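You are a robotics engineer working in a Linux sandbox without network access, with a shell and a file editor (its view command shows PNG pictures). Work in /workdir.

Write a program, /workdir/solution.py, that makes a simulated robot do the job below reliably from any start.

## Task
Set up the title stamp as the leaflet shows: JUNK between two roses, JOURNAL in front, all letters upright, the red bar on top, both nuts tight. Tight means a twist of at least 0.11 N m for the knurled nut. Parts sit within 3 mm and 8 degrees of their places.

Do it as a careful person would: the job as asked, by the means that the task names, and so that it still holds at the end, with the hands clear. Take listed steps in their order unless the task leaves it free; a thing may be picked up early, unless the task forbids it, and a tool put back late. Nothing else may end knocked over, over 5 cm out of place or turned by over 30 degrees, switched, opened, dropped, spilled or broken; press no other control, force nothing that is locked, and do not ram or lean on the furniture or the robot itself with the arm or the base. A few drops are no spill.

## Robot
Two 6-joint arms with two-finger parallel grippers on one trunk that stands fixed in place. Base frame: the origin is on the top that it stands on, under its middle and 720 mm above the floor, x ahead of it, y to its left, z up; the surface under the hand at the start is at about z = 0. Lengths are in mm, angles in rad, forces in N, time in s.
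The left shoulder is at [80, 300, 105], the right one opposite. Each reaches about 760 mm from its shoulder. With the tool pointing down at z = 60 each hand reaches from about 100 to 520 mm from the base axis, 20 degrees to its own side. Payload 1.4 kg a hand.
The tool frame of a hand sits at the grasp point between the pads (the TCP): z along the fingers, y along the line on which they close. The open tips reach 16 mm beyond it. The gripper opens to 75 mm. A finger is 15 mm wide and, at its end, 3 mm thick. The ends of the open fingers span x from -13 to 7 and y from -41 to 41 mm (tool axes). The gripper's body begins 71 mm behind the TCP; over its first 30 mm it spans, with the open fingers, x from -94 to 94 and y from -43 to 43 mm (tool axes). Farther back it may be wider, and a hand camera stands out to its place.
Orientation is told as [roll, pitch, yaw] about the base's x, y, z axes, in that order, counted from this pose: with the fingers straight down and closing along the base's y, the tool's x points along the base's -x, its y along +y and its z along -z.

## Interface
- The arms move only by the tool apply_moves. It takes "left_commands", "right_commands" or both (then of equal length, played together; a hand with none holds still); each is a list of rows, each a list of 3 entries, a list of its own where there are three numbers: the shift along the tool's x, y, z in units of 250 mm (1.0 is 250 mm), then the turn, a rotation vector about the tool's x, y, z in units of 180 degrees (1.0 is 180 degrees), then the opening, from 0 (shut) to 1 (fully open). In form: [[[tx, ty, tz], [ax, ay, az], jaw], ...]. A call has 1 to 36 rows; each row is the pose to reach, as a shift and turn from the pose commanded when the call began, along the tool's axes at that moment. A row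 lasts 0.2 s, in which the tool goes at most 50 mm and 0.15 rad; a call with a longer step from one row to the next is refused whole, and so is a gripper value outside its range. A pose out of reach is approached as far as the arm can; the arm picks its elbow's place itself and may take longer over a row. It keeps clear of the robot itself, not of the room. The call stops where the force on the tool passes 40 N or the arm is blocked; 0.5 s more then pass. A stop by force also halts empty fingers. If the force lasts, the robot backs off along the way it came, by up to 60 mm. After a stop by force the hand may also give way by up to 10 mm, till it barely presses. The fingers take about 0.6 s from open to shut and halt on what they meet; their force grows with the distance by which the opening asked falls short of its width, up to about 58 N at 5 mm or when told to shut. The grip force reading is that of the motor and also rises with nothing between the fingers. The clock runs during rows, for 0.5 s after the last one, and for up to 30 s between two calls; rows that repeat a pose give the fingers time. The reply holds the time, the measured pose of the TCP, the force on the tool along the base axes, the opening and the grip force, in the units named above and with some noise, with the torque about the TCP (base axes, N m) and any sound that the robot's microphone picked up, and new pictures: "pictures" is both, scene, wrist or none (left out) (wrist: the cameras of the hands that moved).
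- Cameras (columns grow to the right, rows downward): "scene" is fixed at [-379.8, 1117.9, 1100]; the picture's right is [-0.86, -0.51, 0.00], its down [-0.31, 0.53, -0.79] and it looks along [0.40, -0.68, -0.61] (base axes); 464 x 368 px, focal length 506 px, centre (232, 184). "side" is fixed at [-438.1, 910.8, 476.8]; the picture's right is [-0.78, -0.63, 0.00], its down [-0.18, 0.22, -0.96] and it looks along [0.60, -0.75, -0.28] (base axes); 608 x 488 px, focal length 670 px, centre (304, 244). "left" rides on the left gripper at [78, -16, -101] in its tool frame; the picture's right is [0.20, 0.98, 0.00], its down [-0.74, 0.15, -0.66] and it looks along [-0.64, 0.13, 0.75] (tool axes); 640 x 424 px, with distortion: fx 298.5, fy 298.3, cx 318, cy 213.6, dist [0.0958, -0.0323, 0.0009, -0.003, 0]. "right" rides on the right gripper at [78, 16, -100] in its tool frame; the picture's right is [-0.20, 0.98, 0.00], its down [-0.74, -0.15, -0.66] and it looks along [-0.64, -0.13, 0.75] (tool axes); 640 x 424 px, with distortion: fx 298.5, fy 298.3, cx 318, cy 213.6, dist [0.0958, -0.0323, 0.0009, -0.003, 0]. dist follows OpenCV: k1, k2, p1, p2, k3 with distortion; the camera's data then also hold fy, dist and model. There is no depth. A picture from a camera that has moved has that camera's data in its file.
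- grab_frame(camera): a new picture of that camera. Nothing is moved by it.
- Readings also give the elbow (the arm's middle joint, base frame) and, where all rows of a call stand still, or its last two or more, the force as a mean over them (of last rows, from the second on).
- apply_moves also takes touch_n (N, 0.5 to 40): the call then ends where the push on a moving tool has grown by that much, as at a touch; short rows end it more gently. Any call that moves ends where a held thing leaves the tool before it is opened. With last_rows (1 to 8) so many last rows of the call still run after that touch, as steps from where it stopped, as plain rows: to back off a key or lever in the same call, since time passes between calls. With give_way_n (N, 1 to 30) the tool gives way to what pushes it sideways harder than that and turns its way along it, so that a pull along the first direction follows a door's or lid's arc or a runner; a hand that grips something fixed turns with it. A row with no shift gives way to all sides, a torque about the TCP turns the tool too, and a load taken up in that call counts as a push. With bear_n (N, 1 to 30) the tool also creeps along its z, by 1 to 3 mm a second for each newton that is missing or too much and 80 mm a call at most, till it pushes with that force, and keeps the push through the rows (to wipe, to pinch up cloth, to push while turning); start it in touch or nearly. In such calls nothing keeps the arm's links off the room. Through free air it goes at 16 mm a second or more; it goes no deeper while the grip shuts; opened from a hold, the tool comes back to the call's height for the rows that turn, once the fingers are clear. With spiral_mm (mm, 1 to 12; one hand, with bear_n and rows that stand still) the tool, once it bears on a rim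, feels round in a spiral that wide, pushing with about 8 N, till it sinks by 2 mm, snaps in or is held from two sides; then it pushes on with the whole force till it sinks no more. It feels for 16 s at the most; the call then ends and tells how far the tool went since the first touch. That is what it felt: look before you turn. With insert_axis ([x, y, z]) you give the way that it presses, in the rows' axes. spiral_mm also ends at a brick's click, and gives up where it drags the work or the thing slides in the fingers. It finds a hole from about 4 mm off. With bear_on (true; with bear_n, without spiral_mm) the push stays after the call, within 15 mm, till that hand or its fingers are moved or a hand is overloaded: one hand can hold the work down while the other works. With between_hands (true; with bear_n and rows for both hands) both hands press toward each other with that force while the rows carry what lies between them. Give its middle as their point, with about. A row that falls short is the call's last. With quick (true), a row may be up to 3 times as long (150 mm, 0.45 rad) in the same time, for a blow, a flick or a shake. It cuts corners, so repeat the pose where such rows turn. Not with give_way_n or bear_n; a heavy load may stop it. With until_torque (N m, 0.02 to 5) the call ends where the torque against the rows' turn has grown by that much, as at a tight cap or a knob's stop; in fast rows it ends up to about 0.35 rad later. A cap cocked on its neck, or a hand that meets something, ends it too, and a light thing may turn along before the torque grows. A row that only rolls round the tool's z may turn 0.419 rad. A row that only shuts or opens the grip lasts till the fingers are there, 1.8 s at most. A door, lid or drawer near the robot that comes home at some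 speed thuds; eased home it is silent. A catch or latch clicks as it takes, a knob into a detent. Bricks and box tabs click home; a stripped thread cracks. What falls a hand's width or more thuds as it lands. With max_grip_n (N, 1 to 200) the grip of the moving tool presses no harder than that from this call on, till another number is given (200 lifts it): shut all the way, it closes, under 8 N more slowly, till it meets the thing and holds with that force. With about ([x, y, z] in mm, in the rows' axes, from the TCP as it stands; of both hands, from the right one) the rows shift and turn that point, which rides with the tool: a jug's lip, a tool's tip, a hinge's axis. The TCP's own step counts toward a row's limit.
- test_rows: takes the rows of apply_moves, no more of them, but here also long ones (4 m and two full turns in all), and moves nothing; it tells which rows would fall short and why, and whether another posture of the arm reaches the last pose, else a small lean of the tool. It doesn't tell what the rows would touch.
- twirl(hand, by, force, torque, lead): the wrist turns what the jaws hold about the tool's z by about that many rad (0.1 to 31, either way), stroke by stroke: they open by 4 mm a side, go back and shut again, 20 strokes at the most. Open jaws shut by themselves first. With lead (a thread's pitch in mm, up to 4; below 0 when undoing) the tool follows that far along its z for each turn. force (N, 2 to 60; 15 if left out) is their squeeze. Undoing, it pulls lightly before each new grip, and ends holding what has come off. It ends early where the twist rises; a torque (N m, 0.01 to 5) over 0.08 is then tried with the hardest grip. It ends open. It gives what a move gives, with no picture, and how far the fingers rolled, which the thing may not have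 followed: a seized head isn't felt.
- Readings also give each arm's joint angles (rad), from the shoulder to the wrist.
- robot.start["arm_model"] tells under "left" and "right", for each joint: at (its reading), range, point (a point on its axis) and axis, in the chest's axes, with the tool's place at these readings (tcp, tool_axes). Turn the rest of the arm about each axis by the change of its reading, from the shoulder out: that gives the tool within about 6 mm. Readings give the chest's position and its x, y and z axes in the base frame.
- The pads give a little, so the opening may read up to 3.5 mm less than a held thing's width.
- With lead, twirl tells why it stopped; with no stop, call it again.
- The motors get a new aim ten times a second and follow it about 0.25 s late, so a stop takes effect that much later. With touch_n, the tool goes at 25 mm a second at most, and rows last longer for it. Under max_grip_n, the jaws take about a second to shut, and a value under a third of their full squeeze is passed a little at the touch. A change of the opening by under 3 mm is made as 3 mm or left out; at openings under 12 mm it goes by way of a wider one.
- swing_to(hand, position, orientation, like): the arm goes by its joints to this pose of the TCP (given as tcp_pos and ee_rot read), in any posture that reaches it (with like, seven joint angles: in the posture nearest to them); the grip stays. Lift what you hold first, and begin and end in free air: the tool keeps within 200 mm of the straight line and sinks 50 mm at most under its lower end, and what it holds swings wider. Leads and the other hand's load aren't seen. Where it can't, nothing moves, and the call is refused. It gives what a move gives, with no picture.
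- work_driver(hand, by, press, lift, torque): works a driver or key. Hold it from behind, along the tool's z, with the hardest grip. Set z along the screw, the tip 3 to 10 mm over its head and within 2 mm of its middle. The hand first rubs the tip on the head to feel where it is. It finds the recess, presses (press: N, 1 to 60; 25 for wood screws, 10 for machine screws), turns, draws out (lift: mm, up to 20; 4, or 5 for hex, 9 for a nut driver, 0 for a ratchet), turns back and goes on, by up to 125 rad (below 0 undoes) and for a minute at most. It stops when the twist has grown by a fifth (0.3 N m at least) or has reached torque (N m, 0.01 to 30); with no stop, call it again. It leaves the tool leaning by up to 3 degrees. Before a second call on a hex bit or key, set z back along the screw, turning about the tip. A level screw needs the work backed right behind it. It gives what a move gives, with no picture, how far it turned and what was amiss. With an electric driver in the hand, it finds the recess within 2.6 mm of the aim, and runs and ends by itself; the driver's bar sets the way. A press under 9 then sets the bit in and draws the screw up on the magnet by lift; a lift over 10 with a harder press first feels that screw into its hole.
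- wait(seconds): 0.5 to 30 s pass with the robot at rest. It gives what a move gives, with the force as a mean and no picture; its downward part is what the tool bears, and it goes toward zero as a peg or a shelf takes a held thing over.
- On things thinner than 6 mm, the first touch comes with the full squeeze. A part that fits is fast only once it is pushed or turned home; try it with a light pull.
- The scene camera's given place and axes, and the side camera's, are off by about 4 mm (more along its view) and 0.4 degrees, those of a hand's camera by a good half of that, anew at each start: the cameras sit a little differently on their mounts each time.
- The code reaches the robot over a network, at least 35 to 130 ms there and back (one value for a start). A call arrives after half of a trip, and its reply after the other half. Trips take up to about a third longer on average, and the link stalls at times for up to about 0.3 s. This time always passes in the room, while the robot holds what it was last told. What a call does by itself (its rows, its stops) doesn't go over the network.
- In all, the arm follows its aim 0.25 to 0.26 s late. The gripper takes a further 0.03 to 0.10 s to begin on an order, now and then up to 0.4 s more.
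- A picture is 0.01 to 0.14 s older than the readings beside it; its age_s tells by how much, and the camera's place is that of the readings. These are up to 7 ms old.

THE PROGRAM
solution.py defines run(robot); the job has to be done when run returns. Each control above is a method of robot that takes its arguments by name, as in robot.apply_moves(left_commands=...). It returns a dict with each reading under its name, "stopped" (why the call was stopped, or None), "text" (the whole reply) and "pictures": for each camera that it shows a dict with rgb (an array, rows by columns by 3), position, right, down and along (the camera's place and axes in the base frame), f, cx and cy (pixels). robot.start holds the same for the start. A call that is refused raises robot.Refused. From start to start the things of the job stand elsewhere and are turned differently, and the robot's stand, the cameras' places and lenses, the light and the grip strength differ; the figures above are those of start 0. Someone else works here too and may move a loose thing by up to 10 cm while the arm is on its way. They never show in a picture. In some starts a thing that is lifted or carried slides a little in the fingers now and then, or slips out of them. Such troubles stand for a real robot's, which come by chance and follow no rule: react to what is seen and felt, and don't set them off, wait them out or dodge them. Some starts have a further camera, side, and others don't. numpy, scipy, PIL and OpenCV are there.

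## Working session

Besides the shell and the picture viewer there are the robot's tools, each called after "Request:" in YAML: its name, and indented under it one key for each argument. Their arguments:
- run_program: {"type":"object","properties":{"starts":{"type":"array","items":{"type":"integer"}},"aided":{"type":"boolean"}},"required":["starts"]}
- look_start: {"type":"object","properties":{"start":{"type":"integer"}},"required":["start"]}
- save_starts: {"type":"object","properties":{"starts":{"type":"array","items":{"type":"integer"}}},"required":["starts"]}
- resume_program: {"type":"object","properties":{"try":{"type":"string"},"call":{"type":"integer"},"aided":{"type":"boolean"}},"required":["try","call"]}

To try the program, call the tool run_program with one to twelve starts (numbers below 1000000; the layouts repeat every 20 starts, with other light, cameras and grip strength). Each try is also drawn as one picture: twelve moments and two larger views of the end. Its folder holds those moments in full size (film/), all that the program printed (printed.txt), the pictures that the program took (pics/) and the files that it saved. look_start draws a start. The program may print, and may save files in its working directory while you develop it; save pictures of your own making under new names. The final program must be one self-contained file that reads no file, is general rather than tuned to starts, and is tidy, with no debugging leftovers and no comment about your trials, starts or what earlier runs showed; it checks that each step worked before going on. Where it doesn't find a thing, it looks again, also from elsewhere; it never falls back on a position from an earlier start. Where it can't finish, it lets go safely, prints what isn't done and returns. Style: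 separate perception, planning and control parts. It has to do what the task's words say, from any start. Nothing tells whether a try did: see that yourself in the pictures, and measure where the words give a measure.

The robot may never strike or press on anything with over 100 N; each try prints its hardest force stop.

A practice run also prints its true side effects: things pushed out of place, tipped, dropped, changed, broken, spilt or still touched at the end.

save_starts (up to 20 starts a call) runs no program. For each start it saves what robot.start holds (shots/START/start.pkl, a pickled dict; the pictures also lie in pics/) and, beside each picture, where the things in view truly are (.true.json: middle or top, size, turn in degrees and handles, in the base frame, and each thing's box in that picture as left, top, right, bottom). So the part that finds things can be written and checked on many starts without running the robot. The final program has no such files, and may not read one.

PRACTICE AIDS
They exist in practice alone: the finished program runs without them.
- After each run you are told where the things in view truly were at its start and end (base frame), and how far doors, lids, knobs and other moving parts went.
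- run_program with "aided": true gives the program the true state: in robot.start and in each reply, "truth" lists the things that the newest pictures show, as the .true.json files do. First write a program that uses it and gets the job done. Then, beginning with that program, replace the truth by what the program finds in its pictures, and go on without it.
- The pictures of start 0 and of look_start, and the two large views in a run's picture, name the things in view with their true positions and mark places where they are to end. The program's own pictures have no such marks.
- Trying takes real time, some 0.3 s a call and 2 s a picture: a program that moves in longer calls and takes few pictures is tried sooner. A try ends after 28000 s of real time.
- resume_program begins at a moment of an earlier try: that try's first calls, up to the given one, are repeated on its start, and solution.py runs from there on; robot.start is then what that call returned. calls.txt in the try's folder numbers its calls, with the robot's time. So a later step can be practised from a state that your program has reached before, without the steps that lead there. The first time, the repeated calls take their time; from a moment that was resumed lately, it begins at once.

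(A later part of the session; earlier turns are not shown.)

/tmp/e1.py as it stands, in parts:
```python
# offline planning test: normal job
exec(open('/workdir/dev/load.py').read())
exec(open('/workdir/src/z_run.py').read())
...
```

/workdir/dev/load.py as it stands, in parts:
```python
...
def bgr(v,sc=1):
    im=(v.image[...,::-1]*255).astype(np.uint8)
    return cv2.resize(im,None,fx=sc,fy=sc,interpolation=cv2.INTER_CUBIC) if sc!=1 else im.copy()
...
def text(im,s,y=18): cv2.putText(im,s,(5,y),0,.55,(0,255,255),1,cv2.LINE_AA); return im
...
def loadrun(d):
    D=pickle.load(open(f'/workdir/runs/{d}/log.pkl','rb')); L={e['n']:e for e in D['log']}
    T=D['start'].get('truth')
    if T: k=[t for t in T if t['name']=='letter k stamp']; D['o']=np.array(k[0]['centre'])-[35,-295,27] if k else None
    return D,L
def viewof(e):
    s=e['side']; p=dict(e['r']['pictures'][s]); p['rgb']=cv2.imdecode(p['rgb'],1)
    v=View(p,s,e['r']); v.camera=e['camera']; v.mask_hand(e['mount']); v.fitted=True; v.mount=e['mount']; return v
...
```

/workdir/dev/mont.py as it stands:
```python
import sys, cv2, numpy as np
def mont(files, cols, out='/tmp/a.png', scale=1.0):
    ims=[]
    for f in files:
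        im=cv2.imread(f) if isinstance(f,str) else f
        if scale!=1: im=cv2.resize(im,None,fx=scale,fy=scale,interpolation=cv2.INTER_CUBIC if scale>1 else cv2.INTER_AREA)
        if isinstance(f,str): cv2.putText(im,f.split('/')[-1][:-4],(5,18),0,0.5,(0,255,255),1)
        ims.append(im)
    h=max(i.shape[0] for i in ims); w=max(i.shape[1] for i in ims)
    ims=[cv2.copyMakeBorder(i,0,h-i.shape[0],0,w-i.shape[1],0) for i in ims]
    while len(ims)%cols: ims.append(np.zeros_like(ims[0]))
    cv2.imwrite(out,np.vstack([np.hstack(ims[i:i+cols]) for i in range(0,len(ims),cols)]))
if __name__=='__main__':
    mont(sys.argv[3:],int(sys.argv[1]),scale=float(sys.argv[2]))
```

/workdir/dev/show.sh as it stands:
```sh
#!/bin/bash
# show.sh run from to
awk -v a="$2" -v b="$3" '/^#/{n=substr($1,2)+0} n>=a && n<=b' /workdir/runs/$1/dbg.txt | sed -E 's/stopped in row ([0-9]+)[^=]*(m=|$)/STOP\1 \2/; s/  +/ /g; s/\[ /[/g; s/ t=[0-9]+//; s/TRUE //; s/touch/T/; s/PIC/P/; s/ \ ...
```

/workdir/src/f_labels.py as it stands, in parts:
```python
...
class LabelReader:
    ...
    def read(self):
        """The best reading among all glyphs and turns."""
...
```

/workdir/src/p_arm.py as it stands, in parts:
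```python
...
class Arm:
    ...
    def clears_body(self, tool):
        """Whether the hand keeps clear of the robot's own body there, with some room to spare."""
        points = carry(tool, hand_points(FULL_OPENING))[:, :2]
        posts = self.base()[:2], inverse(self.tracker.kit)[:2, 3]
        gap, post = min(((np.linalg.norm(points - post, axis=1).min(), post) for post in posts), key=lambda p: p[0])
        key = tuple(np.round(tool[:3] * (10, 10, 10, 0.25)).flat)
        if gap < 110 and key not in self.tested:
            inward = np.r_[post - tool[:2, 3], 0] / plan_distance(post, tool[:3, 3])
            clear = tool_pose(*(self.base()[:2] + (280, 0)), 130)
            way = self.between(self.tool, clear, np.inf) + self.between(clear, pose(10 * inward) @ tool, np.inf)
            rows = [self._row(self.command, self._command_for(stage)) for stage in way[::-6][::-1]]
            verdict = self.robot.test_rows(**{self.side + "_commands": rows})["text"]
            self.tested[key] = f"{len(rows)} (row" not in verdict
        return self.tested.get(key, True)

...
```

Request:
run_program:
  starts: [43,52,53,54,55,56,57,58,59,60]
  aided: true

```text
start 43: the program ran to its end; ended at 824 s after 457 calls; force stops 0; side effects: none; picture: runs/025_start43/film.png
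truly, at the start (base frame, mm): rose stamp middle [310.0, 225.0, 27.0], turned -90.0 degrees; letter j stamp middle [250.0, 225.0, 27.0], turned -90.0 degrees; letter u stamp middle [250.0, -365.0, 27.0], turned 0.0 degrees; letter n stamp middle [250.0, 125.0, 27.0], turned 0.0 degrees; letter k stamp middle [310.0, -365.0, 27.0], turned -90.0 degrees; rose stamp middle [250.0, -265.0, 27.0], turned -180.0 degrees; letter j stamp middle [250.0, -315.0, 27.0], turned -90.0 degrees; letter o stamp middle [250.0, 175.0, 27.0], turned -90.0 degrees; letter u stamp middle [310.0, 75.0, 27.0], turned -180.0 degrees; letter r stamp middle [310.0, -215.0, 27.0], turned -90.0 degrees; letter n stamp middle [310.0, 175.0, 27.0], turned 0.0 degrees; letter a stamp middle [250.0, 75.0, 27.0], turned -90.0 degrees; letter l stamp middle [310.0, -265.0, 27.0], turned -90.0 degrees; pressure bar middle [385.0, -70.0, 31.0], turned -90.0 degrees; knurled nut middle [380.0, 86.0, 12.0], turned -90.0 degrees; knurled nut middle [380.0, -226.0, 12.0], turned -90.0 degrees
truly, at the end (base frame, mm): rose stamp middle [296.0, -23.0, 27.0], turned 180.0 degrees; letter j stamp middle [254.0, -13.0, 27.0], turned -90.0 degrees; letter u stamp middle [254.0, -52.0, 27.0], turned -90.0 degrees; letter n stamp middle [296.0, -80.0, 27.0], turned -90.0 degrees; letter k stamp middle [296.0, -99.0, 27.0], turned -90.0 degrees; rose stamp middle [296.0, -118.0, 27.0], turned 180.0 degrees; letter j stamp middle [296.0, -42.0, 27.0], turned -90.0 degrees; letter o stamp middle [254.0, -33.0, 27.0], turned -90.0 degrees; letter u stamp middle [296.0, -61.0, 27.0], turned -90.0 degrees; letter r stamp middle [254.0, -71.0, 27.0], turned -90.0 degrees; letter n stamp middle [254.0, -89.0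, 27.0], turned -90.0 degrees; letter a stamp middle [254.0, -108.0, 27.0], turned -90.0 degrees; letter l stamp middle [254.0, -128.0, 27.0], turned -90.0 degrees; pressure bar middle [274.0, -71.0, 65.0], turned -90.0 degrees; knurled nut middle [275.0, 11.0, 59.0], turned -88.0 degrees; knurled nut middle [275.0, -153.0, 59.0], turned -134.0 degrees
The title stamp is set up.

start 52: the program ran to its end; ended at 1071 s after 687 calls; force stops 0; side effects: none; picture: runs/025_start52/film.png
truly, at the start (base frame, mm): rose stamp middle [260.0, 325.0, 27.0], turned -90.0 degrees; letter j stamp middle [200.0, 325.0, 27.0], turned -90.0 degrees; letter u stamp middle [180.0, -285.0, 27.0], turned -53.0 degrees; letter n stamp middle [200.0, 225.0, 27.0], turned 0.0 degrees; letter k stamp middle [260.0, -265.0, 27.0], turned -90.0 degrees; rose stamp middle [200.0, -165.0, 27.0], turned -180.0 degrees; letter j stamp middle [200.0, -215.0, 27.0], turned -90.0 degrees; letter o stamp middle [200.0, 275.0, 27.0], turned -90.0 degrees; letter u stamp middle [260.0, 175.0, 27.0], turned -180.0 degrees; letter r stamp middle [260.0, -115.0, 27.0], turned -90.0 degrees; letter n stamp middle [260.0, 275.0, 27.0], turned 0.0 degrees; letter a stamp middle [200.0, 175.0, 27.0], turned -90.0 degrees; letter l stamp middle [260.0, -165.0, 27.0], turned -90.0 degrees; pressure bar middle [335.0, 30.0, 31.0], turned -90.0 degrees; knurled nut middle [330.0, 186.0, 12.0], turned -90.0 degrees; knurled nut middle [330.0, -126.0, 12.0], turned -90.0 degrees
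truly, at the end (base frame, mm): rose stamp middle [246.0, 78.0, 27.0], turned -180.0 degrees; letter j stamp middle [205.0, 87.0, 27.0], turned -90.0 degrees; letter u stamp middle [204.0, 49.0, 27.0], turned -90.0 degrees; letter n stamp middle [204.0, 11.0, 27.0], turned -90.0 degrees; letter k stamp middle [246.0, 1.0, 27.0], turned -90.0 degrees; rose stamp middle [246.0, -18.0, 27.0], turned -90.0 degrees; letter j stamp middle [246.0, 58.0, 27.0], turned -90.0 degrees; letter o stamp middle [204.0, 68.0, 27.0], turned -90.0 degrees; letter u stamp middle [247.0, 39.0, 27.0], turned -90.0 degrees; letter r stamp middle [204.0, 30.0, 27.0], turned -90.0 degrees; letter n stamp middle [246.0, 21.0, 27.0], turned -90.0 degrees; letter a stamp middle [204.0, -8.0, 27.0], turned -90.0 degrees; letter l stamp middle [204.0, -27.0, 27.0], turned -90.0 degrees; pressure bar middle [225.0, 31.0, 65.0], turned -90.0 degrees; knurled nut middle [226.0, 112.0, 59.0], turned -102.0 degrees; knurled nut middle [226.0, -52.0, 59.0], turned -103.0 degrees
The title stamp is set up.

start 53: the program ran to its end; ended at 840 s after 440 calls; force stops 0; side effects: none; picture: runs/025_start53/film.png
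truly, at the start (base frame, mm): rose stamp middle [310.0, 225.0, 27.0], turned -90.0 degrees; letter j stamp middle [250.0, 225.0, 27.0], turned -90.0 degrees; letter u stamp middle [250.0, -365.0, 27.0], turned 0.0 degrees; letter n stamp middle [250.0, 125.0, 27.0], turned 0.0 degrees; letter k stamp middle [310.0, -365.0, 27.0], turned -90.0 degrees; rose stamp middle [250.0, -265.0, 27.0], turned -180.0 degrees; letter j stamp middle [250.0, -315.0, 27.0], turned -90.0 degrees; letter o stamp middle [250.0, 175.0, 27.0], turned -90.0 degrees; letter u stamp middle [310.0, 75.0, 27.0], turned -180.0 degrees; letter r stamp middle [310.0, -215.0, 27.0], turned -90.0 degrees; letter n stamp middle [310.0, 175.0, 27.0], turned 0.0 degrees; letter a stamp middle [250.0, 75.0, 27.0], turned -90.0 degrees; letter l stamp middle [310.0, -265.0, 27.0], turned -90.0 degrees; pressure bar middle [362.0, -116.0, 29.0], turned 90.0 degrees; knurled nut middle [380.0, 86.0, 12.0], turned -90.0 degrees; knurled nut middle [380.0, -226.0, 12.0], turned -90.0 degrees
truly, at the end (base frame, mm): rose stamp middle [296.0, -23.0, 27.0], turned 180.0 degrees; letter j stamp middle [254.0, -14.0, 27.0], turned -90.0 degrees; letter u stamp middle [254.0, -52.0, 27.0], turned -90.0 degrees; letter n stamp middle [296.0, -80.0, 27.0], turned -90.0 degrees; letter k stamp middle [296.0, -99.0, 27.0], turned -90.0 degrees; rose stamp middle [296.0, -118.0, 27.0], turned 180.0 degrees; letter j stamp middle [296.0, -42.0, 27.0], turned -90.0 degrees; letter o stamp middle [254.0, -33.0, 27.0], turned -90.0 degrees; letter u stamp middle [296.0, -61.0, 27.0], turned -90.0 degrees; letter r stamp middle [254.0, -71.0, 27.0], turned -90.0 degrees; letter n stamp middle [254.0, -90.0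, 27.0], turned -90.0 degrees; letter a stamp middle [254.0, -109.0, 27.0], turned -90.0 degrees; letter l stamp middle [254.0, -128.0, 27.0], turned -90.0 degrees; pressure bar middle [274.0, -71.0, 65.0], turned 90.0 degrees; knurled nut middle [275.0, 11.0, 59.0], turned -106.0 degrees; knurled nut middle [275.0, -153.0, 59.0], turned -52.0 degrees
The title stamp is set up.

start 54: the program ran to its end; ended at 1594 s after 582 calls; force stops 0; side effects: none; picture: runs/025_start54/film.png
truly, at the start (base frame, mm): rose stamp middle [260.0, 325.0, 27.0], turned -90.0 degrees; letter j stamp middle [200.0, 325.0, 27.0], turned -90.0 degrees; letter u stamp middle [200.0, -265.0, 27.0], turned 0.0 degrees; letter n stamp middle [200.0, 225.0, 27.0], turned 0.0 degrees; letter k stamp middle [260.0, -265.0, 27.0], turned -90.0 degrees; rose stamp middle [200.0, -165.0, 27.0], turned -180.0 degrees; letter j stamp middle [200.0, -215.0, 27.0], turned -90.0 degrees; letter o stamp middle [200.0, 275.0, 27.0], turned -90.0 degrees; letter u stamp middle [260.0, 175.0, 27.0], turned -180.0 degrees; letter r stamp middle [260.0, -115.0, 27.0], turned -90.0 degrees; letter n stamp middle [260.0, 275.0, 27.0], turned 0.0 degrees; letter a stamp middle [200.0, 175.0, 27.0], turned -90.0 degrees; letter l stamp middle [260.0, -165.0, 27.0], turned -90.0 degrees; pressure bar middle [359.0, 33.0, 29.0], turned -98.0 degrees; knurled nut middle [330.0, 186.0, 12.0], turned -90.0 degrees; knurled nut middle [331.0, -107.0, 12.0], turned -19.0 degrees
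truly, at the end (base frame, mm): rose stamp middle [246.0, 77.0, 27.0], turned 179.0 degrees; letter j stamp middle [246.0, 58.0, 27.0], turned -90.0 degrees; letter u stamp middle [181.0, -264.0, 20.0], turned -180.0 degrees; letter n stamp middle [246.0, 20.0, 27.0], turned -90.0 degrees; letter k stamp middle [246.0, 1.0, 27.0], turned -91.0 degrees; rose stamp middle [246.0, -17.0, 27.0], turned -90.0 degrees; letter j stamp middle [204.0, 87.0, 27.0], turned -89.0 degrees; letter o stamp middle [204.0, 68.0, 27.0], turned -90.0 degrees; letter u stamp middle [246.0, 39.0, 27.0], turned -90.0 degrees; letter r stamp middle [204.0, 30.0, 27.0], turned -90.0 degrees; letter n stamp middle [204.0, 11.0, 27.0], turned -90.0 degrees; letter a stamp middle [204.0, -8.0, 27.0], turned -90.0 degrees; letter l stamp middle [204.0, -27.0, 27.0], turned -90.0 degrees; pressure bar middle [359.0, 33.0, 29.0], turned -97.0 degrees; knurled nut middle [330.0, 186.0, 12.0], turned -90.0 degrees; knurled nut middle [331.0, -107.0, 12.0], turned -19.0 degrees
Not done: stamp U (it lies where the hand can't get at it); the bar; the nuts

start 55: the program ran to its end; ended at 938 s after 488 calls; force stops 0; side effects: none; picture: runs/025_start55/film.png
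truly, at the start (base frame, mm): rose stamp middle [310.0, 275.0, 27.0], turned -90.0 degrees; letter j stamp middle [250.0, 275.0, 27.0], turned -90.0 degrees; letter u stamp middle [250.0, -315.0, 27.0], turned 0.0 degrees; letter n stamp middle [250.0, 175.0, 27.0], turned 0.0 degrees; letter k stamp middle [310.0, -315.0, 27.0], turned -90.0 degrees; rose stamp middle [250.0, -215.0, 27.0], turned -180.0 degrees; letter j stamp middle [250.0, -265.0, 27.0], turned -90.0 degrees; letter o stamp middle [250.0, 225.0, 27.0], turned -90.0 degrees; letter u stamp middle [310.0, 125.0, 27.0], turned -180.0 degrees; letter r stamp middle [310.0, -165.0, 27.0], turned -90.0 degrees; letter n stamp middle [310.0, 225.0, 27.0], turned 0.0 degrees; letter a stamp middle [250.0, 125.0, 27.0], turned -90.0 degrees; letter l stamp middle [310.0, -215.0, 27.0], turned -90.0 degrees; pressure bar middle [385.0, -20.0, 31.0], turned -90.0 degrees; knurled nut middle [399.0, 156.0, 12.0], turned 3.0 degrees; knurled nut middle [380.0, -176.0, 12.0], turned -90.0 degrees
truly, at the end (base frame, mm): rose stamp middle [296.0, 28.0, 27.0], turned -180.0 degrees; letter j stamp middle [254.0, 37.0, 27.0], turned -90.0 degrees; letter u stamp middle [296.0, -10.0, 27.0], turned -90.0 degrees; letter n stamp middle [254.0, -39.0, 27.0], turned -90.0 degrees; letter k stamp middle [296.0, -49.0, 27.0], turned -90.0 degrees; rose stamp middle [296.0, -68.0, 27.0], turned 180.0 degrees; letter j stamp middle [296.0, 8.0, 27.0], turned -90.0 degrees; letter o stamp middle [254.0, 18.0, 27.0], turned -90.0 degrees; letter u stamp middle [254.0, -1.0, 27.0], turned -90.0 degrees; letter r stamp middle [254.0, -20.0, 27.0], turned -90.0 degrees; letter n stamp middle [296.0, -30.0, 27.0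], turned -90.0 degrees; letter a stamp middle [254.0, -58.0, 27.0], turned -90.0 degrees; letter l stamp middle [254.0, -77.0, 27.0], turned -90.0 degrees; pressure bar middle [275.0, -20.0, 65.0], turned -90.0 degrees; knurled nut middle [276.0, 62.0, 59.0], turned 25.0 degrees; knurled nut middle [274.0, -102.0, 59.0], turned -66.0 degrees
The title stamp is set up.

start 56: the program ran to its end; ended at 1131 s after 561 calls; force stops 0; side effects: none; picture: runs/025_start56/film.png
truly, at the start (base frame, mm): rose stamp middle [310.0, 275.0, 27.0], turned -90.0 degrees; letter j stamp middle [250.0, 275.0, 27.0], turned -90.0 degrees; letter u stamp middle [250.0, -315.0, 27.0], turned 0.0 degrees; letter n stamp middle [250.0, 175.0, 27.0], turned 0.0 degrees; letter k stamp middle [310.0, -315.0, 27.0], turned -90.0 degrees; rose stamp middle [250.0, -215.0, 27.0], turned -180.0 degrees; letter j stamp middle [250.0, -265.0, 27.0], turned -90.0 degrees; letter o stamp middle [250.0, 225.0, 27.0], turned -90.0 degrees; letter u stamp middle [310.0, 125.0, 27.0], turned -180.0 degrees; letter r stamp middle [310.0, -165.0, 27.0], turned -90.0 degrees; letter n stamp middle [310.0, 225.0, 27.0], turned 0.0 degrees; letter a stamp middle [250.0, 125.0, 27.0], turned -90.0 degrees; letter l stamp middle [310.0, -215.0, 27.0], turned -90.0 degrees; pressure bar middle [363.0, -6.0, 29.0], turned -83.0 degrees; knurled nut middle [380.0, 136.0, 12.0], turned -90.0 degrees; knurled nut middle [362.0, -156.0, 12.0], turned -104.0 degrees
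truly, at the end (base frame, mm): rose stamp middle [296.0, 27.0, 27.0], turned 0.0 degrees; letter j stamp middle [254.0, 37.0, 27.0], turned -90.0 degrees; letter u stamp middle [296.0, -11.0, 27.0], turned -90.0 degrees; letter n stamp middle [296.0, -30.0, 27.0], turned -90.0 degrees; letter k stamp middle [296.0, -49.0, 27.0], turned -90.0 degrees; rose stamp middle [296.0, -68.0, 27.0], turned -90.0 degrees; letter j stamp middle [296.0, 8.0, 27.0], turned -90.0 degrees; letter o stamp middle [254.0, 18.0, 27.0], turned -90.0 degrees; letter u stamp middle [254.0, -1.0, 27.0], turned -90.0 degrees; letter r stamp middle [254.0, -20.0, 27.0], turned -90.0 degrees; letter n stamp middle [254.0, -39.0, 27.0], turned -90.0 degrees; letter l stamp middle [254.0, -77.0, 27.0], turned -90.0 degrees; pressure bar middle [274.0, -20.0, 65.0], turned -90.0 degrees; knurled nut middle [274.0, -102.0, 59.0], turned -153.0 degrees; knurled nut middle [274.0, 62.0, 59.0], turned -22.0 degrees; letter m stamp middle [310.0, -265.0, 27.0], turned 180.0 degrees
The title stamp is set up.

start 57: the program ran to its end; ended at 934 s after 496 calls; force stops 0; side effects: none; picture: runs/025_start57/film.png
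truly, at the start (base frame, mm): rose stamp middle [310.0, 325.0, 27.0], turned -90.0 degrees; letter j stamp middle [250.0, 325.0, 27.0], turned -90.0 degrees; letter u stamp middle [250.0, -265.0, 27.0], turned 0.0 degrees; letter n stamp middle [250.0, 225.0, 27.0], turned 0.0 degrees; letter k stamp middle [310.0, -265.0, 27.0], turned -90.0 degrees; rose stamp middle [250.0, -165.0, 27.0], turned -180.0 degrees; letter j stamp middle [250.0, -215.0, 27.0], turned -90.0 degrees; letter o stamp middle [250.0, 275.0, 27.0], turned -90.0 degrees; letter u stamp middle [310.0, 175.0, 27.0], turned -180.0 degrees; letter r stamp middle [310.0, -115.0, 27.0], turned -90.0 degrees; letter n stamp middle [310.0, 275.0, 27.0], turned 0.0 degrees; letter a stamp middle [250.0, 175.0, 27.0], turned -90.0 degrees; letter l stamp middle [310.0, -165.0, 27.0], turned -90.0 degrees; pressure bar middle [385.0, 30.0, 31.0], turned -90.0 degrees; knurled nut middle [362.0, 201.0, 12.0], turned -138.0 degrees; knurled nut middle [380.0, -126.0, 12.0], turned -90.0 degrees
truly, at the end (base frame, mm): rose stamp middle [296.0, 78.0, 27.0], turned -90.0 degrees; letter j stamp middle [253.0, 87.0, 27.0], turned -90.0 degrees; letter u stamp middle [295.0, 40.0, 27.0], turned -90.0 degrees; letter n stamp middle [253.0, 11.0, 27.0], turned -90.0 degrees; letter k stamp middle [296.0, 2.0, 27.0], turned -90.0 degrees; rose stamp middle [296.0, -17.0, 27.0], turned -90.0 degrees; letter j stamp middle [296.0, 59.0, 27.0], turned -90.0 degrees; letter o stamp middle [254.0, 68.0, 27.0], turned -90.0 degrees; letter u stamp middle [254.0, 49.0, 27.0], turned -90.0 degrees; letter r stamp middle [254.0, 30.0, 27.0], turned -90.0 degrees; letter n stamp middle [295.0, 21.0, 27.0],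 turned -90.0 degrees; letter a stamp middle [254.0, -8.0, 27.0], turned -90.0 degrees; letter l stamp middle [253.0, -27.0, 27.0], turned -90.0 degrees; pressure bar middle [274.0, 30.0, 65.0], turned -90.0 degrees; knurled nut middle [274.0, 113.0, 59.0], turned -150.0 degrees; knurled nut middle [274.0, -51.0, 59.0], turned -69.0 degrees
The title stamp is set up.

start 58: the program ran to its end; ended at 1066 s after 562 calls; force stops 0; side effects: none; picture: runs/025_start58/film.png
truly, at the start (base frame, mm): rose stamp middle [310.0, 275.0, 27.0], turned -90.0 degrees; letter j stamp middle [250.0, 275.0, 27.0], turned -90.0 degrees; letter u stamp middle [250.0, -315.0, 27.0], turned 0.0 degrees; letter n stamp middle [250.0, 175.0, 27.0], turned 0.0 degrees; letter k stamp middle [310.0, -315.0, 27.0], turned -90.0 degrees; rose stamp middle [250.0, -215.0, 27.0], turned -180.0 degrees; letter j stamp middle [250.0, -265.0, 27.0], turned -90.0 degrees; letter o stamp middle [250.0, 225.0, 27.0], turned -90.0 degrees; letter u stamp middle [310.0, 125.0, 27.0], turned -180.0 degrees; letter r stamp middle [310.0, -165.0, 27.0], turned -90.0 degrees; letter n stamp middle [310.0, 225.0, 27.0], turned 0.0 degrees; letter a stamp middle [250.0, 125.0, 27.0], turned -90.0 degrees; letter l stamp middle [310.0, -215.0, 27.0], turned -90.0 degrees; pressure bar middle [403.0, -37.0, 29.0], turned 62.0 degrees; knurled nut middle [390.0, 146.0, 12.0], turned -28.0 degrees; knurled nut middle [380.0, -176.0, 12.0], turned -90.0 degrees
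truly, at the end (base frame, mm): rose stamp middle [296.0, 27.0, 27.0], turned 180.0 degrees; letter j stamp middle [254.0, 37.0, 27.0], turned -90.0 degrees; letter u stamp middle [296.0, -11.0, 27.0], turned -90.0 degrees; letter n stamp middle [296.0, -30.0, 27.0], turned -90.0 degrees; letter k stamp middle [296.0, -49.0, 27.0], turned -90.0 degrees; rose stamp middle [296.0, -68.0, 27.0], turned 180.0 degrees; letter j stamp middle [296.0, 8.0, 27.0], turned -90.0 degrees; letter o stamp middle [254.0, 18.0, 27.0], turned -90.0 degrees; letter u stamp middle [254.0, -1.0, 27.0], turned -90.0 degrees; letter r stamp middle [254.0, -20.0, 27.0], turned -90.0 degrees; letter n stamp middle [254.0, -39.0, 27.0], turned -90.0 degrees; letter a stamp middle [254.0, -58.0, 27.0], turned -90.0 degrees; letter l stamp middle [254.0, -77.0, 27.0], turned -90.0 degrees; pressure bar middle [274.0, -21.0, 65.0], turned 90.0 degrees; knurled nut middle [275.0, 61.0, 59.0], turned 1.0 degrees; knurled nut middle [275.0, -103.0, 59.0], turned 9.0 degrees
The title stamp is set up.

start 59: the program ran to its end; ended at 935 s after 528 calls; force stops 0; side effects: none; picture: runs/025_start59/film.png
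truly, at the start (base frame, mm): rose stamp middle [310.0, 275.0, 27.0], turned -90.0 degrees; letter j stamp middle [250.0, 275.0, 27.0], turned -90.0 degrees; letter u stamp middle [250.0, -315.0, 27.0], turned 0.0 degrees; letter n stamp middle [250.0, 175.0, 27.0], turned 0.0 degrees; letter k stamp middle [310.0, -315.0, 27.0], turned -90.0 degrees; rose stamp middle [250.0, -215.0, 27.0], turned -180.0 degrees; letter j stamp middle [250.0, -265.0, 27.0], turned -90.0 degrees; letter o stamp middle [250.0, 225.0, 27.0], turned -90.0 degrees; letter u stamp middle [310.0, 125.0, 27.0], turned -180.0 degrees; letter r stamp middle [310.0, -165.0, 27.0], turned -90.0 degrees; letter n stamp middle [310.0, 225.0, 27.0], turned 0.0 degrees; letter a stamp middle [250.0, 125.0, 27.0], turned -90.0 degrees; letter l stamp middle [310.0, -215.0, 27.0], turned -90.0 degrees; pressure bar middle [385.0, -20.0, 31.0], turned -90.0 degrees; knurled nut middle [370.0, 148.0, 12.0], turned -104.0 degrees; knurled nut middle [361.0, -158.0, 12.0], turned -2.0 degrees
truly, at the end (base frame, mm): rose stamp middle [296.0, 27.0, 27.0], turned 180.0 degrees; letter j stamp middle [254.0, 37.0, 27.0], turned -90.0 degrees; letter u stamp middle [254.0, -1.0, 27.0], turned -90.0 degrees; letter n stamp middle [296.0, -30.0, 27.0], turned -90.0 degrees; letter k stamp middle [297.0, -49.0, 27.0], turned -90.0 degrees; rose stamp middle [296.0, -68.0, 27.0], turned 180.0 degrees; letter j stamp middle [296.0, 8.0, 27.0], turned -90.0 degrees; letter o stamp middle [254.0, 18.0, 27.0], turned -90.0 degrees; letter u stamp middle [296.0, -11.0, 27.0], turned -90.0 degrees; letter r stamp middle [254.0, -20.0, 27.0], turned -90.0 degrees; letter n stamp middle [254.0, -39.0, 27.0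], turned -90.0 degrees; letter a stamp middle [254.0, -58.0, 27.0], turned -90.0 degrees; letter l stamp middle [254.0, -77.0, 27.0], turned -90.0 degrees; pressure bar middle [276.0, -22.0, 65.0], turned -90.0 degrees; knurled nut middle [276.0, 61.0, 59.0], turned -42.0 degrees; knurled nut middle [276.0, -103.0, 59.0], turned 33.0 degrees
The title stamp is set up.

start 60: the program ran to its end; ended at 1420 s after 633 calls; force stops 0; side effects: none; picture: runs/025_start60/film.png
truly, at the start (base frame, mm): rose stamp middle [310.0, 325.0, 27.0], turned -90.0 degrees; letter j stamp middle [250.0, 325.0, 27.0], turned -90.0 degrees; letter u stamp middle [250.0, -265.0, 27.0], turned 0.0 degrees; letter n stamp middle [250.0, 225.0, 27.0], turned 0.0 degrees; letter k stamp middle [310.0, -265.0, 27.0], turned -90.0 degrees; rose stamp middle [250.0, -165.0, 27.0], turned -180.0 degrees; letter j stamp middle [250.0, -215.0, 27.0], turned -90.0 degrees; letter o stamp middle [250.0, 275.0, 27.0], turned -90.0 degrees; letter u stamp middle [310.0, 175.0, 27.0], turned -180.0 degrees; letter r stamp middle [310.0, -115.0, 27.0], turned -90.0 degrees; letter n stamp middle [310.0, 275.0, 27.0], turned 0.0 degrees; letter a stamp middle [250.0, 175.0, 27.0], turned -90.0 degrees; letter l stamp middle [310.0, -165.0, 27.0], turned -90.0 degrees; pressure bar middle [385.0, 30.0, 31.0], turned -90.0 degrees; knurled nut middle [380.0, 186.0, 12.0], turned -90.0 degrees; knurled nut middle [380.0, -126.0, 12.0], turned -90.0 degrees
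truly, at the end (base frame, mm): rose stamp middle [296.0, 77.0, 27.0], turned -90.0 degrees; letter j stamp middle [254.0, 87.0, 27.0], turned -90.0 degrees; letter u stamp middle [296.0, 39.0, 27.0], turned -90.0 degrees; letter n stamp middle [254.0, 11.0, 27.0], turned -90.0 degrees; letter k stamp middle [296.0, 2.0, 27.0], turned -90.0 degrees; rose stamp middle [296.0, -18.0, 27.0], turned -90.0 degrees; letter j stamp middle [296.0, 58.0, 27.0], turned -90.0 degrees; letter o stamp middle [254.0, 68.0, 27.0], turned -90.0 degrees; letter u stamp middle [254.0, 49.0, 27.0], turned -91.0 degrees; letter r stamp middle [254.0, 30.0, 27.0], turned -90.0 degrees; letter n stamp middle [296.0, 20.0, 27.0], turned -90.0 degrees; letter a stamp middle [254.0, -8.0, 27.0], turned -90.0 degrees; letter l stamp middle [254.0, -27.0, 27.0], turned -90.0 degrees; pressure bar middle [275.0, 31.0, 65.0], turned -90.0 degrees; knurled nut middle [276.0, 112.0, 59.0], turned -128.0 degrees; knurled nut middle [274.0, -52.0, 59.0], turned -39.0 degrees
The title stamp is set up.
```

```bash
cd /workdir && for r in runs/025_*; do echo "$r $(tail -1 $r/dbg.txt)"; awk '/^#/{n=$1} /^(SETBACK|Traceback|NOTE DROP)/{print n,$0}' $r/dbg.txt | grep -v "slipped out" | uniq -f1 -c | cut -c1-110 | head -12; done; echo; awk '/^#/{n=$1} /^(SETBACK|Traceback|NOTE|==)/{print n,$0}' runs/025_start54/dbg.txt | cut -c1-170 | sed -n 8,40p
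```

```text
runs/025_start43 END wall 1157 cpu 57
      1 #36 NOTE DROP stamp J at [ 12.6 -24.9 120.3]
      1 #137 NOTE DROP stamp O at [-21.7  80.2 102.4]
      1 #369 NOTE DROP knurled nut at [  7.  -86.4 106.6]
runs/025_start52 END wall 1476 cpu 139
      1 #273 NOTE DROP stamp U at [-44.   -4.7 103.7]
      1 #365 NOTE DROP stamp R at [  26.5 -126.4  121.6]
      1 #493 NOTE DROP knurled nut at [105.2 155.1  75.5]
runs/025_start53 END wall 1229 cpu 69
      1 #87 NOTE DROP rose stamp at [ 20.8 -54.2 114.6]
      1 #144 NOTE DROP stamp R at [ 13.2 -91.2 121.5]
      1 #215 NOTE DROP pressure bar at [ 11.8  -7.9 106.8]
      1 #335 NOTE DROP knurled nut at [ 12.1 -90.7 105.9]
runs/025_start54 END wall 1856 cpu 535
      1 #36 NOTE DROP stamp J at [ -23.2 -249.6  122.2]
      1 #76 SETBACK the stamp isn't where it was
      1 #357 NOTE DROP stamp O at [-22.5 167.  103.1]
     21 #408 SETBACK it lies where the hand can't get at it
runs/025_start55 END wall 1254 cpu 102
      1 #154 NOTE DROP stamp U at [ 20.8 132.5 123.1]
      1 #212 NOTE DROP stamp R at [ 13.  -91.6 120.7]
runs/025_start56 END wall 1470 cpu 140
      1 #20 NOTE DROP rose stamp at [ 25.9 154.3 103.3]
      1 #203 NOTE DROP stamp R at [ 10.2 -84.4 120.9]
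      1 #328 NOTE DROP knurled nut at [ -0.3  82.3 110. ]
      1 #459 SETBACK the nut is upside down and slides over the thread
runs/025_start57 END wall 1246 cpu 114
      1 #83 NOTE DROP stamp N at [  4.8  62.7 122.9]
      1 #99 NOTE DROP stamp N at [ 30.  150.3 102.2]
      1 #405 NOTE DROP knurled nut at [  5.8 -86.4 107.7]
runs/025_start58 END wall 1361 cpu 103
      1 #65 NOTE DROP stamp U at [ -27.5 -281.1  102.2]
      1 #109 NOTE DROP stamp U at [ 51.8 -84.1 105.2]
      1 #301 NOTE DROP pressure bar at [123.9 -13.2  71.9]
      1 #418 NOTE DROP knurled nut at [ 24.6 -98.7 102.8]
      1 #450 SETBACK the nut is upside down and slides over the thread
runs/025_start59 END wall 1252 cpu 76
      1 #72 NOTE DROP stamp U at [-24.8  22.8 103.6]
      1 #127 NOTE DROP stamp K at [  34.7 -268.2  102.5]
      1 #277 NOTE DROP pressure bar at [71.1  0.  95.5]
      1 #307 NOTE DROP knurled nut at [ 16.5  97.7 104.7]
runs/025_start60 END wall 1730 cpu 249
      1 #63 NOTE DROP stamp U at [-21.4  -6.6 104.4]
      1 #98 SETBACK the stamp isn't where it was
      1 #261 NOTE DROP stamp N at [-26.7 193.8 114.6]

#62 NOTE found stamp at [ 115.3 -270.6   13. ] tilt 89 missing 0>0 TRUE d=[-0.3 -0.4  0. ] tilt 90 vs 89
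#62 == stamp right [ 125.7 -288.8   13.3] -> [  76.1 -268.1   48.5] tilt 89>6 slant 35>48 w14+12 cost 21.5 holder [-0.3 -0.   0. ] wall 149
#75 NOTE found stamp J at [  73. -270.   27.] tilt 0 missing 1>0 TRUE d=[0. 0. 0.] tilt 0 vs 0
#75 == stamp right [ 125.7 -288.8   13.4] -> [ 116.1 -268.1   48.5] tilt 89>6 slant 35>48 w14+12 cost 21.7 holder [-0.8 -0.1  0.1] wall 202
#76 SETBACK the stamp isn't where it was
#226 == stamp J left [-25.  295.1  48. ] -> [20.1 28.5 48. ] tilt 0>0 slant 0>0 w14+16 cost 3.1 holder [-0.8 -0.1  0.1] wall 860
#246 == stamp U right [ -25.1 -295.2   48. ] -> [-70. -30.  48.] tilt 0>0 slant 0>0 w14+16 cost 7.3 holder [-0.5 -0.1 -0.1] wall 889
#264 SETBACK the stamp U slipped out
#272 NOTE found stamp at [ -44.3 -293.7   20.5] tilt 109 missing 1>0 TRUE d=[ 0.3 -0.3 -0.5] tilt 110 vs 109
#272 == stamp U left [ 34.9 144.8  48. ] -> [-70. -30.  48.] tilt 0>0 slant 0>0 w14+16 cost 7.9 holder [-0.5 -0.1 -0.1] wall 928
#288 == stamp U right [-70. -30.  48.] -> [20.7  9.4 48. ] tilt 0>0 slant 0>0 w14+16 cost 2.6 holder [-0.3 -0.1  0. ] wall 953
#303 == stamp N left [-25.2 194.7  48. ] -> [20.8 -9.5 48. ] tilt 0>0 slant 0>0 w14+16 cost 5.9 holder [-0.2 -0.   0.1] wall 991
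#318 == stamp K right [  35.  -295.1   48. ] -> [ 20.7 -28.8  48. ] tilt 0>0 slant 0>0 w14+16 cost 2.8 holder [-0.2 -0.2 -0.2] wall 1020
#329 == rose stamp right [ -24.9 -194.9   48. ] -> [ 20.7 -47.7  48. ] tilt 0>0 slant 0>0 w14+16 cost 2.0 holder [-0.3 -0.2  0. ] wall 1047
#339 == stamp J right [  73.  -270.3   48. ] -> [-21.3  56.8  48. ] tilt 0>0 slant 8>8 w14+16 cost 3.4 holder [-0.3 -0.2 -0. ] wall 1074
#350 == stamp O left [-25.1 244.8  48. ] -> [-21.1  38.   48. ] tilt 0>0 slant 0>0 w14+16 cost 1.1 holder [-0.1 -0.  -0. ] wall 1106
#357 NOTE DROP stamp O at [-22.5 167.  103.1]
#360 SETBACK the stamp O slipped out
#370 NOTE found stamp at [  6.8 186.   12.6] tilt 91 missing 1>0 TRUE d=[ 0.2 -0.   0.4] tilt 90 vs 91
#370 == stamp left [  8.2 207.   12.4] -> [115.  266.7  48.6] tilt 91>9 slant 37>45 w14+5 cost 45.4 holder [-0.1 -0.  -0. ] wall 1186
#387 NOTE found stamp O at [115.  274.8  27. ] tilt 0 missing 1>0 TRUE d=[-0.   0.2  0. ] tilt 0 vs 0
#387 == stamp O left [115.  274.8  48. ] -> [-70. -30.  48.] tilt 0>0 slant 0>0 w14+16 cost 7.4 holder [-0.3 -0.1 -0.1] wall 1232
#399 == stamp O left [-70. -30.  48.] -> [-21.3  37.9  48. ] tilt 0>0 slant 0>0 w14+16 cost 1.3 holder [-0.3 -0.1 -0. ] wall 1253
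#408 SETBACK it lies where the hand can't get at it
#410 SETBACK it lies where the hand can't get at it
#412 SETBACK it lies where the hand can't get at it
#414 SETBACK it lies where the hand can't get at it
#416 SETBACK it lies where the hand can't get at it
#418 SETBACK it lies where the hand can't get at it
#420 SETBACK it lies where the hand can't get at it
#422 == stamp R right [  35.  -145.2   48. ] -> [-21.2  -0.1  48. ] tilt 0>0 slant 0>0 w14+16 cost 1.0 holder [-0.2 -0.   0.2] wall 1310
#435 == stamp N left [ 35.  244.8  48. ] -> [-21.2 -19.2  48. ] tilt 0>0 slant 0>0 w14+16 cost 0.9 holder [-0.2 -0.2 -0.1] wall 1337
#449 == stamp A left [-25.2 144.8  48. ] -> [-21.2 -37.8  48. ] tilt 0>0 slant 0>0 w14+16 cost 1.0 holder [-0.2  0.2  0.1] wall 1371
```

```bash
cd /workdir && dev/show.sh 025_start54 36 77 200 | cut -c1-170 | grep -v "^#.* P \[.* 1[23][0-9]\.[0-9]*\]" ; dev/show.sh 025_start54 246 273 200 | cut -c1-170
```

```text
#36 r P [-23.2 -249.6 103.5] y=90 [-0.2 -8.6] F=[-0.6,-0.6,-1.9] w=13.3 m=[-23. -243.2 55.4] d=[0.1 -0.7 -0.4] tilt 0 vs 0
NOTE DROP stamp J at [-23.2 -249.6 122.2]
#37 r [-24. -249.2 121.3] y=90 [-0.2 -8.5] F=[0.5,-1.0,-0.9] w=13.3 
#38 r [-24. -249.7 121.7] y=90 [-0.3 -8.6] F=[0.5,0.5,-1.3] w=17.1 
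SETBACK the stamp J slipped out
#40 r [-23.8 -248.6 122.7] y=90 [-0.6 -8.8] F=[0.3,0.1,-0.6] w=8.0 
NOTE found stamp at [-7.7 -241. 20.8] tilt 110 missing 1>0 d=[-0.3 -0. 0.2] tilt 110 vs 110
== stamp right [8.5 -229.7 13.5] -> [125.5 -288.2 13.] tilt 110>90 slant 11>18 w14+12 cost 9.4 holder [-0.3 -0. -0.] wall 99
#50 r P [-17.3 -252.5 65.8] y=32 [10. 2.3] F=[-0.1,0.3,0.8] w=25.8 
#51 r T P [-14.9 -251.1 39.5] y=31 [10.7 2.6] F=[-1.1,0.1,1.1] w=25.8 
#52 r T P [-15.8 -250.3 39.4] y=32 [11. 2.6] F=[0.9,0.5,1.3] w=25.8 
#53 r P [-15.9 -249.5 39.3] y=32 [11.1 2.7] F=[-1.3,0.0,-1.3] w=13.3 
#54 r P [-15.1 -248.8 88.1] y=32 [11. 2.7] F=[-0.1,-0.1,-1.9] w=13.3 m=[-22.8 -251. 77.] d=[-0.2 -0.5 0.3] tilt 110 vs 110
#55 r P [103.2 -254.9 39.4] y=-60 [-0.2 -16.9] F=[-0.4,-0.5,1.0] w=13.3 m=[101.4 -251.9 26.2] d=[0. 0.1 0.2] tilt 91 vs 91
#56 r P [106.1 -254.9 37.1] y=-60 [-0.1 -17.8] F=[2.6,0.4,0.3] w=13.3 m=[104.5 -252.1 23.8] d=[0.1 -0.7 0.3] tilt 90 vs 90
#57 r T [105.9 -254.5 26.5] y=-60 [0.2 -18.1] F=[-0.8,-0.5,-0.3] w=13.3 STOP5 
#58 r [105.9 -254.6 26.6] y=-60 [0.2 -18.2] F=[-0.2,-0.9,1.0] w=20.1 
#59 r P [107.2 -254.8 52.3] y=-60 [0.1 -17.9] F=[0.5,-0.4,-1.3] w=20.1 
NOTE found stamp at [115.2 -270.6 13.] tilt 89 missing 1>0 d=[-0.2 -0.4 0.] tilt 90 vs 89
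NOTE found stamp at [115.3 -270.6 13.] tilt 89 missing 0>0 d=[-0.3 -0.4 0.] tilt 90 vs 89
== stamp right [125.7 -288.8 13.3] -> [76.1 -268.1 48.5] tilt 89>6 slant 35>48 w14+12 cost 21.5 holder [-0.3 -0. 0.] wall 149
#63 r P [123.7 -283.6 50.2] y=-58 [1.6 35.1] F=[-1.5,0.4,0.3] w=25.8 
#64 r T P [123.4 -284.3 25.] y=-60 [1.5 34.9] F=[-0.4,1.2,0.7] w=25.8 
#65 r P [123.4 -284.1 24.1] y=-60 [1.6 35.] F=[-2.6,0.1,1.1] w=13.3 
#66 r P [124. -284.8 71.6] y=-60 [1.5 35.] F=[0.5,1.0,-1.7] w=13.3 m=[106.3 -252.9 60.] d=[-0.6 0.2 -0.3] tilt 90 vs 89
#67 r [70.2 -277.9 92.9] y=60 [0.4 -47.6] F=[1.2,-1.2,0.6] w=13.3 
#68 r P(nofit) [69.3 -279.4 55.7] y=59 [0.2 -47.7] F=[0.8,-0.7,1.4] w=13.3 m=[72.6 -273.5 18.] d=[0.1 0.5 0.1] tilt 7 vs 6
#69 r P(nofit) [69.6 -278.4 55.5] y=60 [0. -47.7] F=[-0.8,-0.3,-0.8] w=13.3 m=[73.1 -272.5 17.9] d=[-0.2 0.5 0.2] tilt 7 vs 6
#70 r T [71.1 -274.9 43.8] y=60 [0.4 -48.9] F=[-0.8,-0.4,-0.6] w=13.3 STOP5 
#71 r [71.3 -275.3 43.7] y=61 [0.1 -48.7] F=[0.3,-0.2,-0.7] w=20.5 
#72 r P(nofit) [70.7 -275.5 88.6] y=61 [-0.3 -48.7] F=[0.4,0.6,-1.4] w=20.5 
NOTE found stamp J at [73. -270. 27.] tilt 0 missing 1>0 d=[0. 0. 0.] tilt 0 vs 0
== stamp right [125.7 -288.8 13.4] -> [116.1 -268.1 48.5] tilt 89>6 slant 35>48 w14+12 cost 21.7 holder [-0.8 -0.1 0.1] wall 202
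#76 r P [122.9 -286.2 51.5] y=-59 [2. 34.6] F=[-0.3,0.1,0.6] w=25.8 
SETBACK the stamp isn't where it was
#77 r [122.6 -285.5 51.9] y=-59 [1.8 34.6] F=[-0.8,0.0,0.4] w=33.8 
#246 l P [20.6 29.2 78.7] y=-90 [0. -0.4] F=[-0.3,0.3,-0.5] w=20.1 
== stamp U right [-25.1 -295.2 48.] -> [-70. -30. 48.] tilt 0>0 slant 0>0 w14+16 cost 7.3 holder [-0.5 -0.1 -0.1] wall 889
#260 l [-3.2 296. 139.2] y=-0 [-0.1 -0.1] F=[-0.4,-0.3,0.5] w=20.1 
#261 r P [-26. -300.1 78.9] y=89 [0.2 -0.3] F=[1.8,0.4,0.9] w=30.0 
#262 r T P [-25.8 -299.5 54.4] y=90 [-0.1 -0.1] F=[1.1,0.0,1.1] w=30.0 
#263 r P [-25.3 -300. 54.1] y=90 [-0. -0.] F=[0.1,-0.2,0.3] w=13.3 
#264 r P [-24.7 -299.7 102.9] y=90 [-0.3 -0.2] F=[-0.4,-1.3,-1.3] w=0.0 STOP5 m=[-24.5 -294.8 54.9] d=[-19.4 1.8 -54.9] tilt 103 vs 0
SETBACK the stamp U slipped out
#265 r [-22.9 -299.2 103.1] y=89 [-0.4 -0.2] F=[-1.2,0.6,0.1] w=8.0 
#266 r P [-23.9 -299.1 119.4] y=90 [-0.6 -0.3] F=[-0.7,-1.3,-1.5] w=8.0 
#268 r P [12.7 -292.4 129.9] y=-47 [-0.1 -0.] F=[0.5,0.8,-1.4] w=0.0 
#270 r P [9.6 -296.5 130.1] y=15 [-0. 0.4] F=[2.4,0.5,0.9] w=0.0 
#272 r P [14.8 -298.7 129.9] y=79 [-0.2 -0.1] F=[1.3,0.1,1.0] w=0.0 
NOTE found stamp at [-44.3 -293.7 20.5] tilt 109 missing 1>0 d=[0.3 -0.3 -0.5] tilt 110 vs 109
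== stamp U left [34.9 144.8 48.] -> [-70. -30. 48.] tilt 0>0 slant 0>0 w14+16 cost 7.9 holder [-0.5 -0.1 -0.1] wall 928
```

```bash
cd /workdir && cat /tmp/e2.py | head -60; grep -n "test_rows" runs/025_start54/calls.txt | wc -l; cat > /tmp/v5.py <<'EOF'
exec(open('/workdir/dev/load.py').read())
D,L=loadrun('025_start54')
for n,e in L.items():
    if e['name']=='test_rows' and n>272: print(n, list(e['kw'])[0][:5], e['r']['text'][:260].replace('\n',' '))
ims=[text(bgr(viewof(L[n])),f'#{n}') for n in (268,270,272)]; mont(ims,3)
EOF
OMP_NUM_THREADS=1 python3 /tmp/v5.py | head -12 | cut -c1-300
```

```text
# offline planning test: righting the recorded drops
src=open('/tmp/e1.py').read(); exec(src[:src.index("if __name__")])
import os
cases=pickle.load(open('/tmp/drops.pkl','rb'))
if not os.path.exists('/tmp/found.pkl'):
    F={}
    for i,c in enumerate(cases):
        if c['tilt']<8: continue
        V=[viewof(e) for e in c['E']][:3]; sc=Scene(); sc.things=things_of(c['E'][0])
        kind=Bar if 'bar' in c['name'] else Nut if 'nut' in c['name'] else Stamp
        res=[t for t in FINDERS[kind](V,sc.boxes()) if np.linalg.norm((carry(t.pose,(0,0,12)) if kind is Bar else t.middle())-c['c'])<6]
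        if res: F[i]=(kind.__name__,res[0].pose)
    pickle.dump(F,open('/tmp/found.pkl','wb'))
F=pickle.load(open('/tmp/found.pkl','rb')); starts={}
for i,(kind,P) in F.items():
    if len(sys.argv)>1 and str(i) not in sys.argv[1:]: continue
    c=cases[i]
    if c['s'] not in starts: D,L=loadrun(f"016_start{c['s']}"); starts[c['s']]=D['start'],D['o']
    job=make(*starts[c['s']]); job.scene.things=things_of(c['E'][0]); t=globals()[kind](P); job.scene.things.append(t)
    if c['tilt']>170 and kind=='Nut': t.pose=t.turned_over()
    s=f"{i} {kind[0]} {t.middle().round().astype(int)} t{np.degrees(tilt_of(t.pose)):.0f}"; t0=time.time()
    for k in range(4):
        if t.is_upright() or k and tilt_of(t.pose)<np.radians(50 if kind=='Bar' else 20): break
        p=plan_righting(job.hands.arms,t,SURROUNDS+job.scene.obstacles(but=t))
        if p is None: s+=' NONE'; break
        g=p.grasp; s+=f" |{p.arm.side[0]} w{g.width:.0f}+{g.room} {np.degrees(slant_of(t.pose@g.pose)):.0f}>{np.degrees(slant_of(p.seat.goal()@g.pose)):.0f} c{p.cost:.0f}"
        t.pose=p.seat.goal(); s+=f" t{np.degrees(tilt_of(t.pose)):.0f}@{t.middle()[0]:.0f},{t.middle()[1]:.0f}"
    print(s,f'{time.time()-t0:.0f}s',flush=True)
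105
273 right right hand would fall short: row 3 (row 3: the arm would meet the robot's body; short by 33.0 mm and 0.035 rad; no clear posture reaches the last pose from here; it does with the tool turned by [-0.227, 0.122, -0.017] rad about the base axes)
274 right right hand would fall short: row 3 (row 3: the arm would meet the robot's body; short by 44.0 mm and 0.052 rad; no clear posture reaches the last pose from here; it does with the tool turned by [-0.489, -0.175, -0.035] rad about the base axes)
275 right right hand would fall short: row 3 (row 3: the arm would meet the robot's body; short by 40.0 mm and 0.035 rad; no clear posture reaches the last pose from here; it does with the tool turned by [-0.227, 0.122, -0.017] rad about the base axes)
276 right right hand would fall short: row 3 (row 3: the arm would meet the robot's body; short by 48.0 mm and 0.035 rad; no clear posture reaches the last pose from here; it does with the tool turned by [-0.489, -0.157, 0.017] rad about the base axes)
277 right right hand would fall short: row 3 (row 3: the arm would meet the robot's body; short by 55.0 mm and 0.035 rad; no clear posture reaches the last pose from here; it does with the tool turned by [-0.471, 0.227, -0.035] rad about the base axes)
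304 left_ every row is in reach
305 left_ every row is in reach
306 left_ left hand would fall short: row 3, 4, 5 (row 3: the arm would meet the other arm; short by 67.0 mm and 0.663 rad; no clear posture reaches the last pose from here; it does with the tool turned by [0.192, -0.175, 0.0] rad about the base axes)
307 left_ left hand would fall short: row 3, 4, 5 (row 3: the arm would meet the other arm; short by 67.0 mm and 0.663 rad; no clear posture reaches the last pose from here; it does with the tool turned by [0.192, -0.175, 0.0] rad about the base axes)
351 left_ every row is in reach
364 left_ every row is in reach
368 left_ every row is in reach
```

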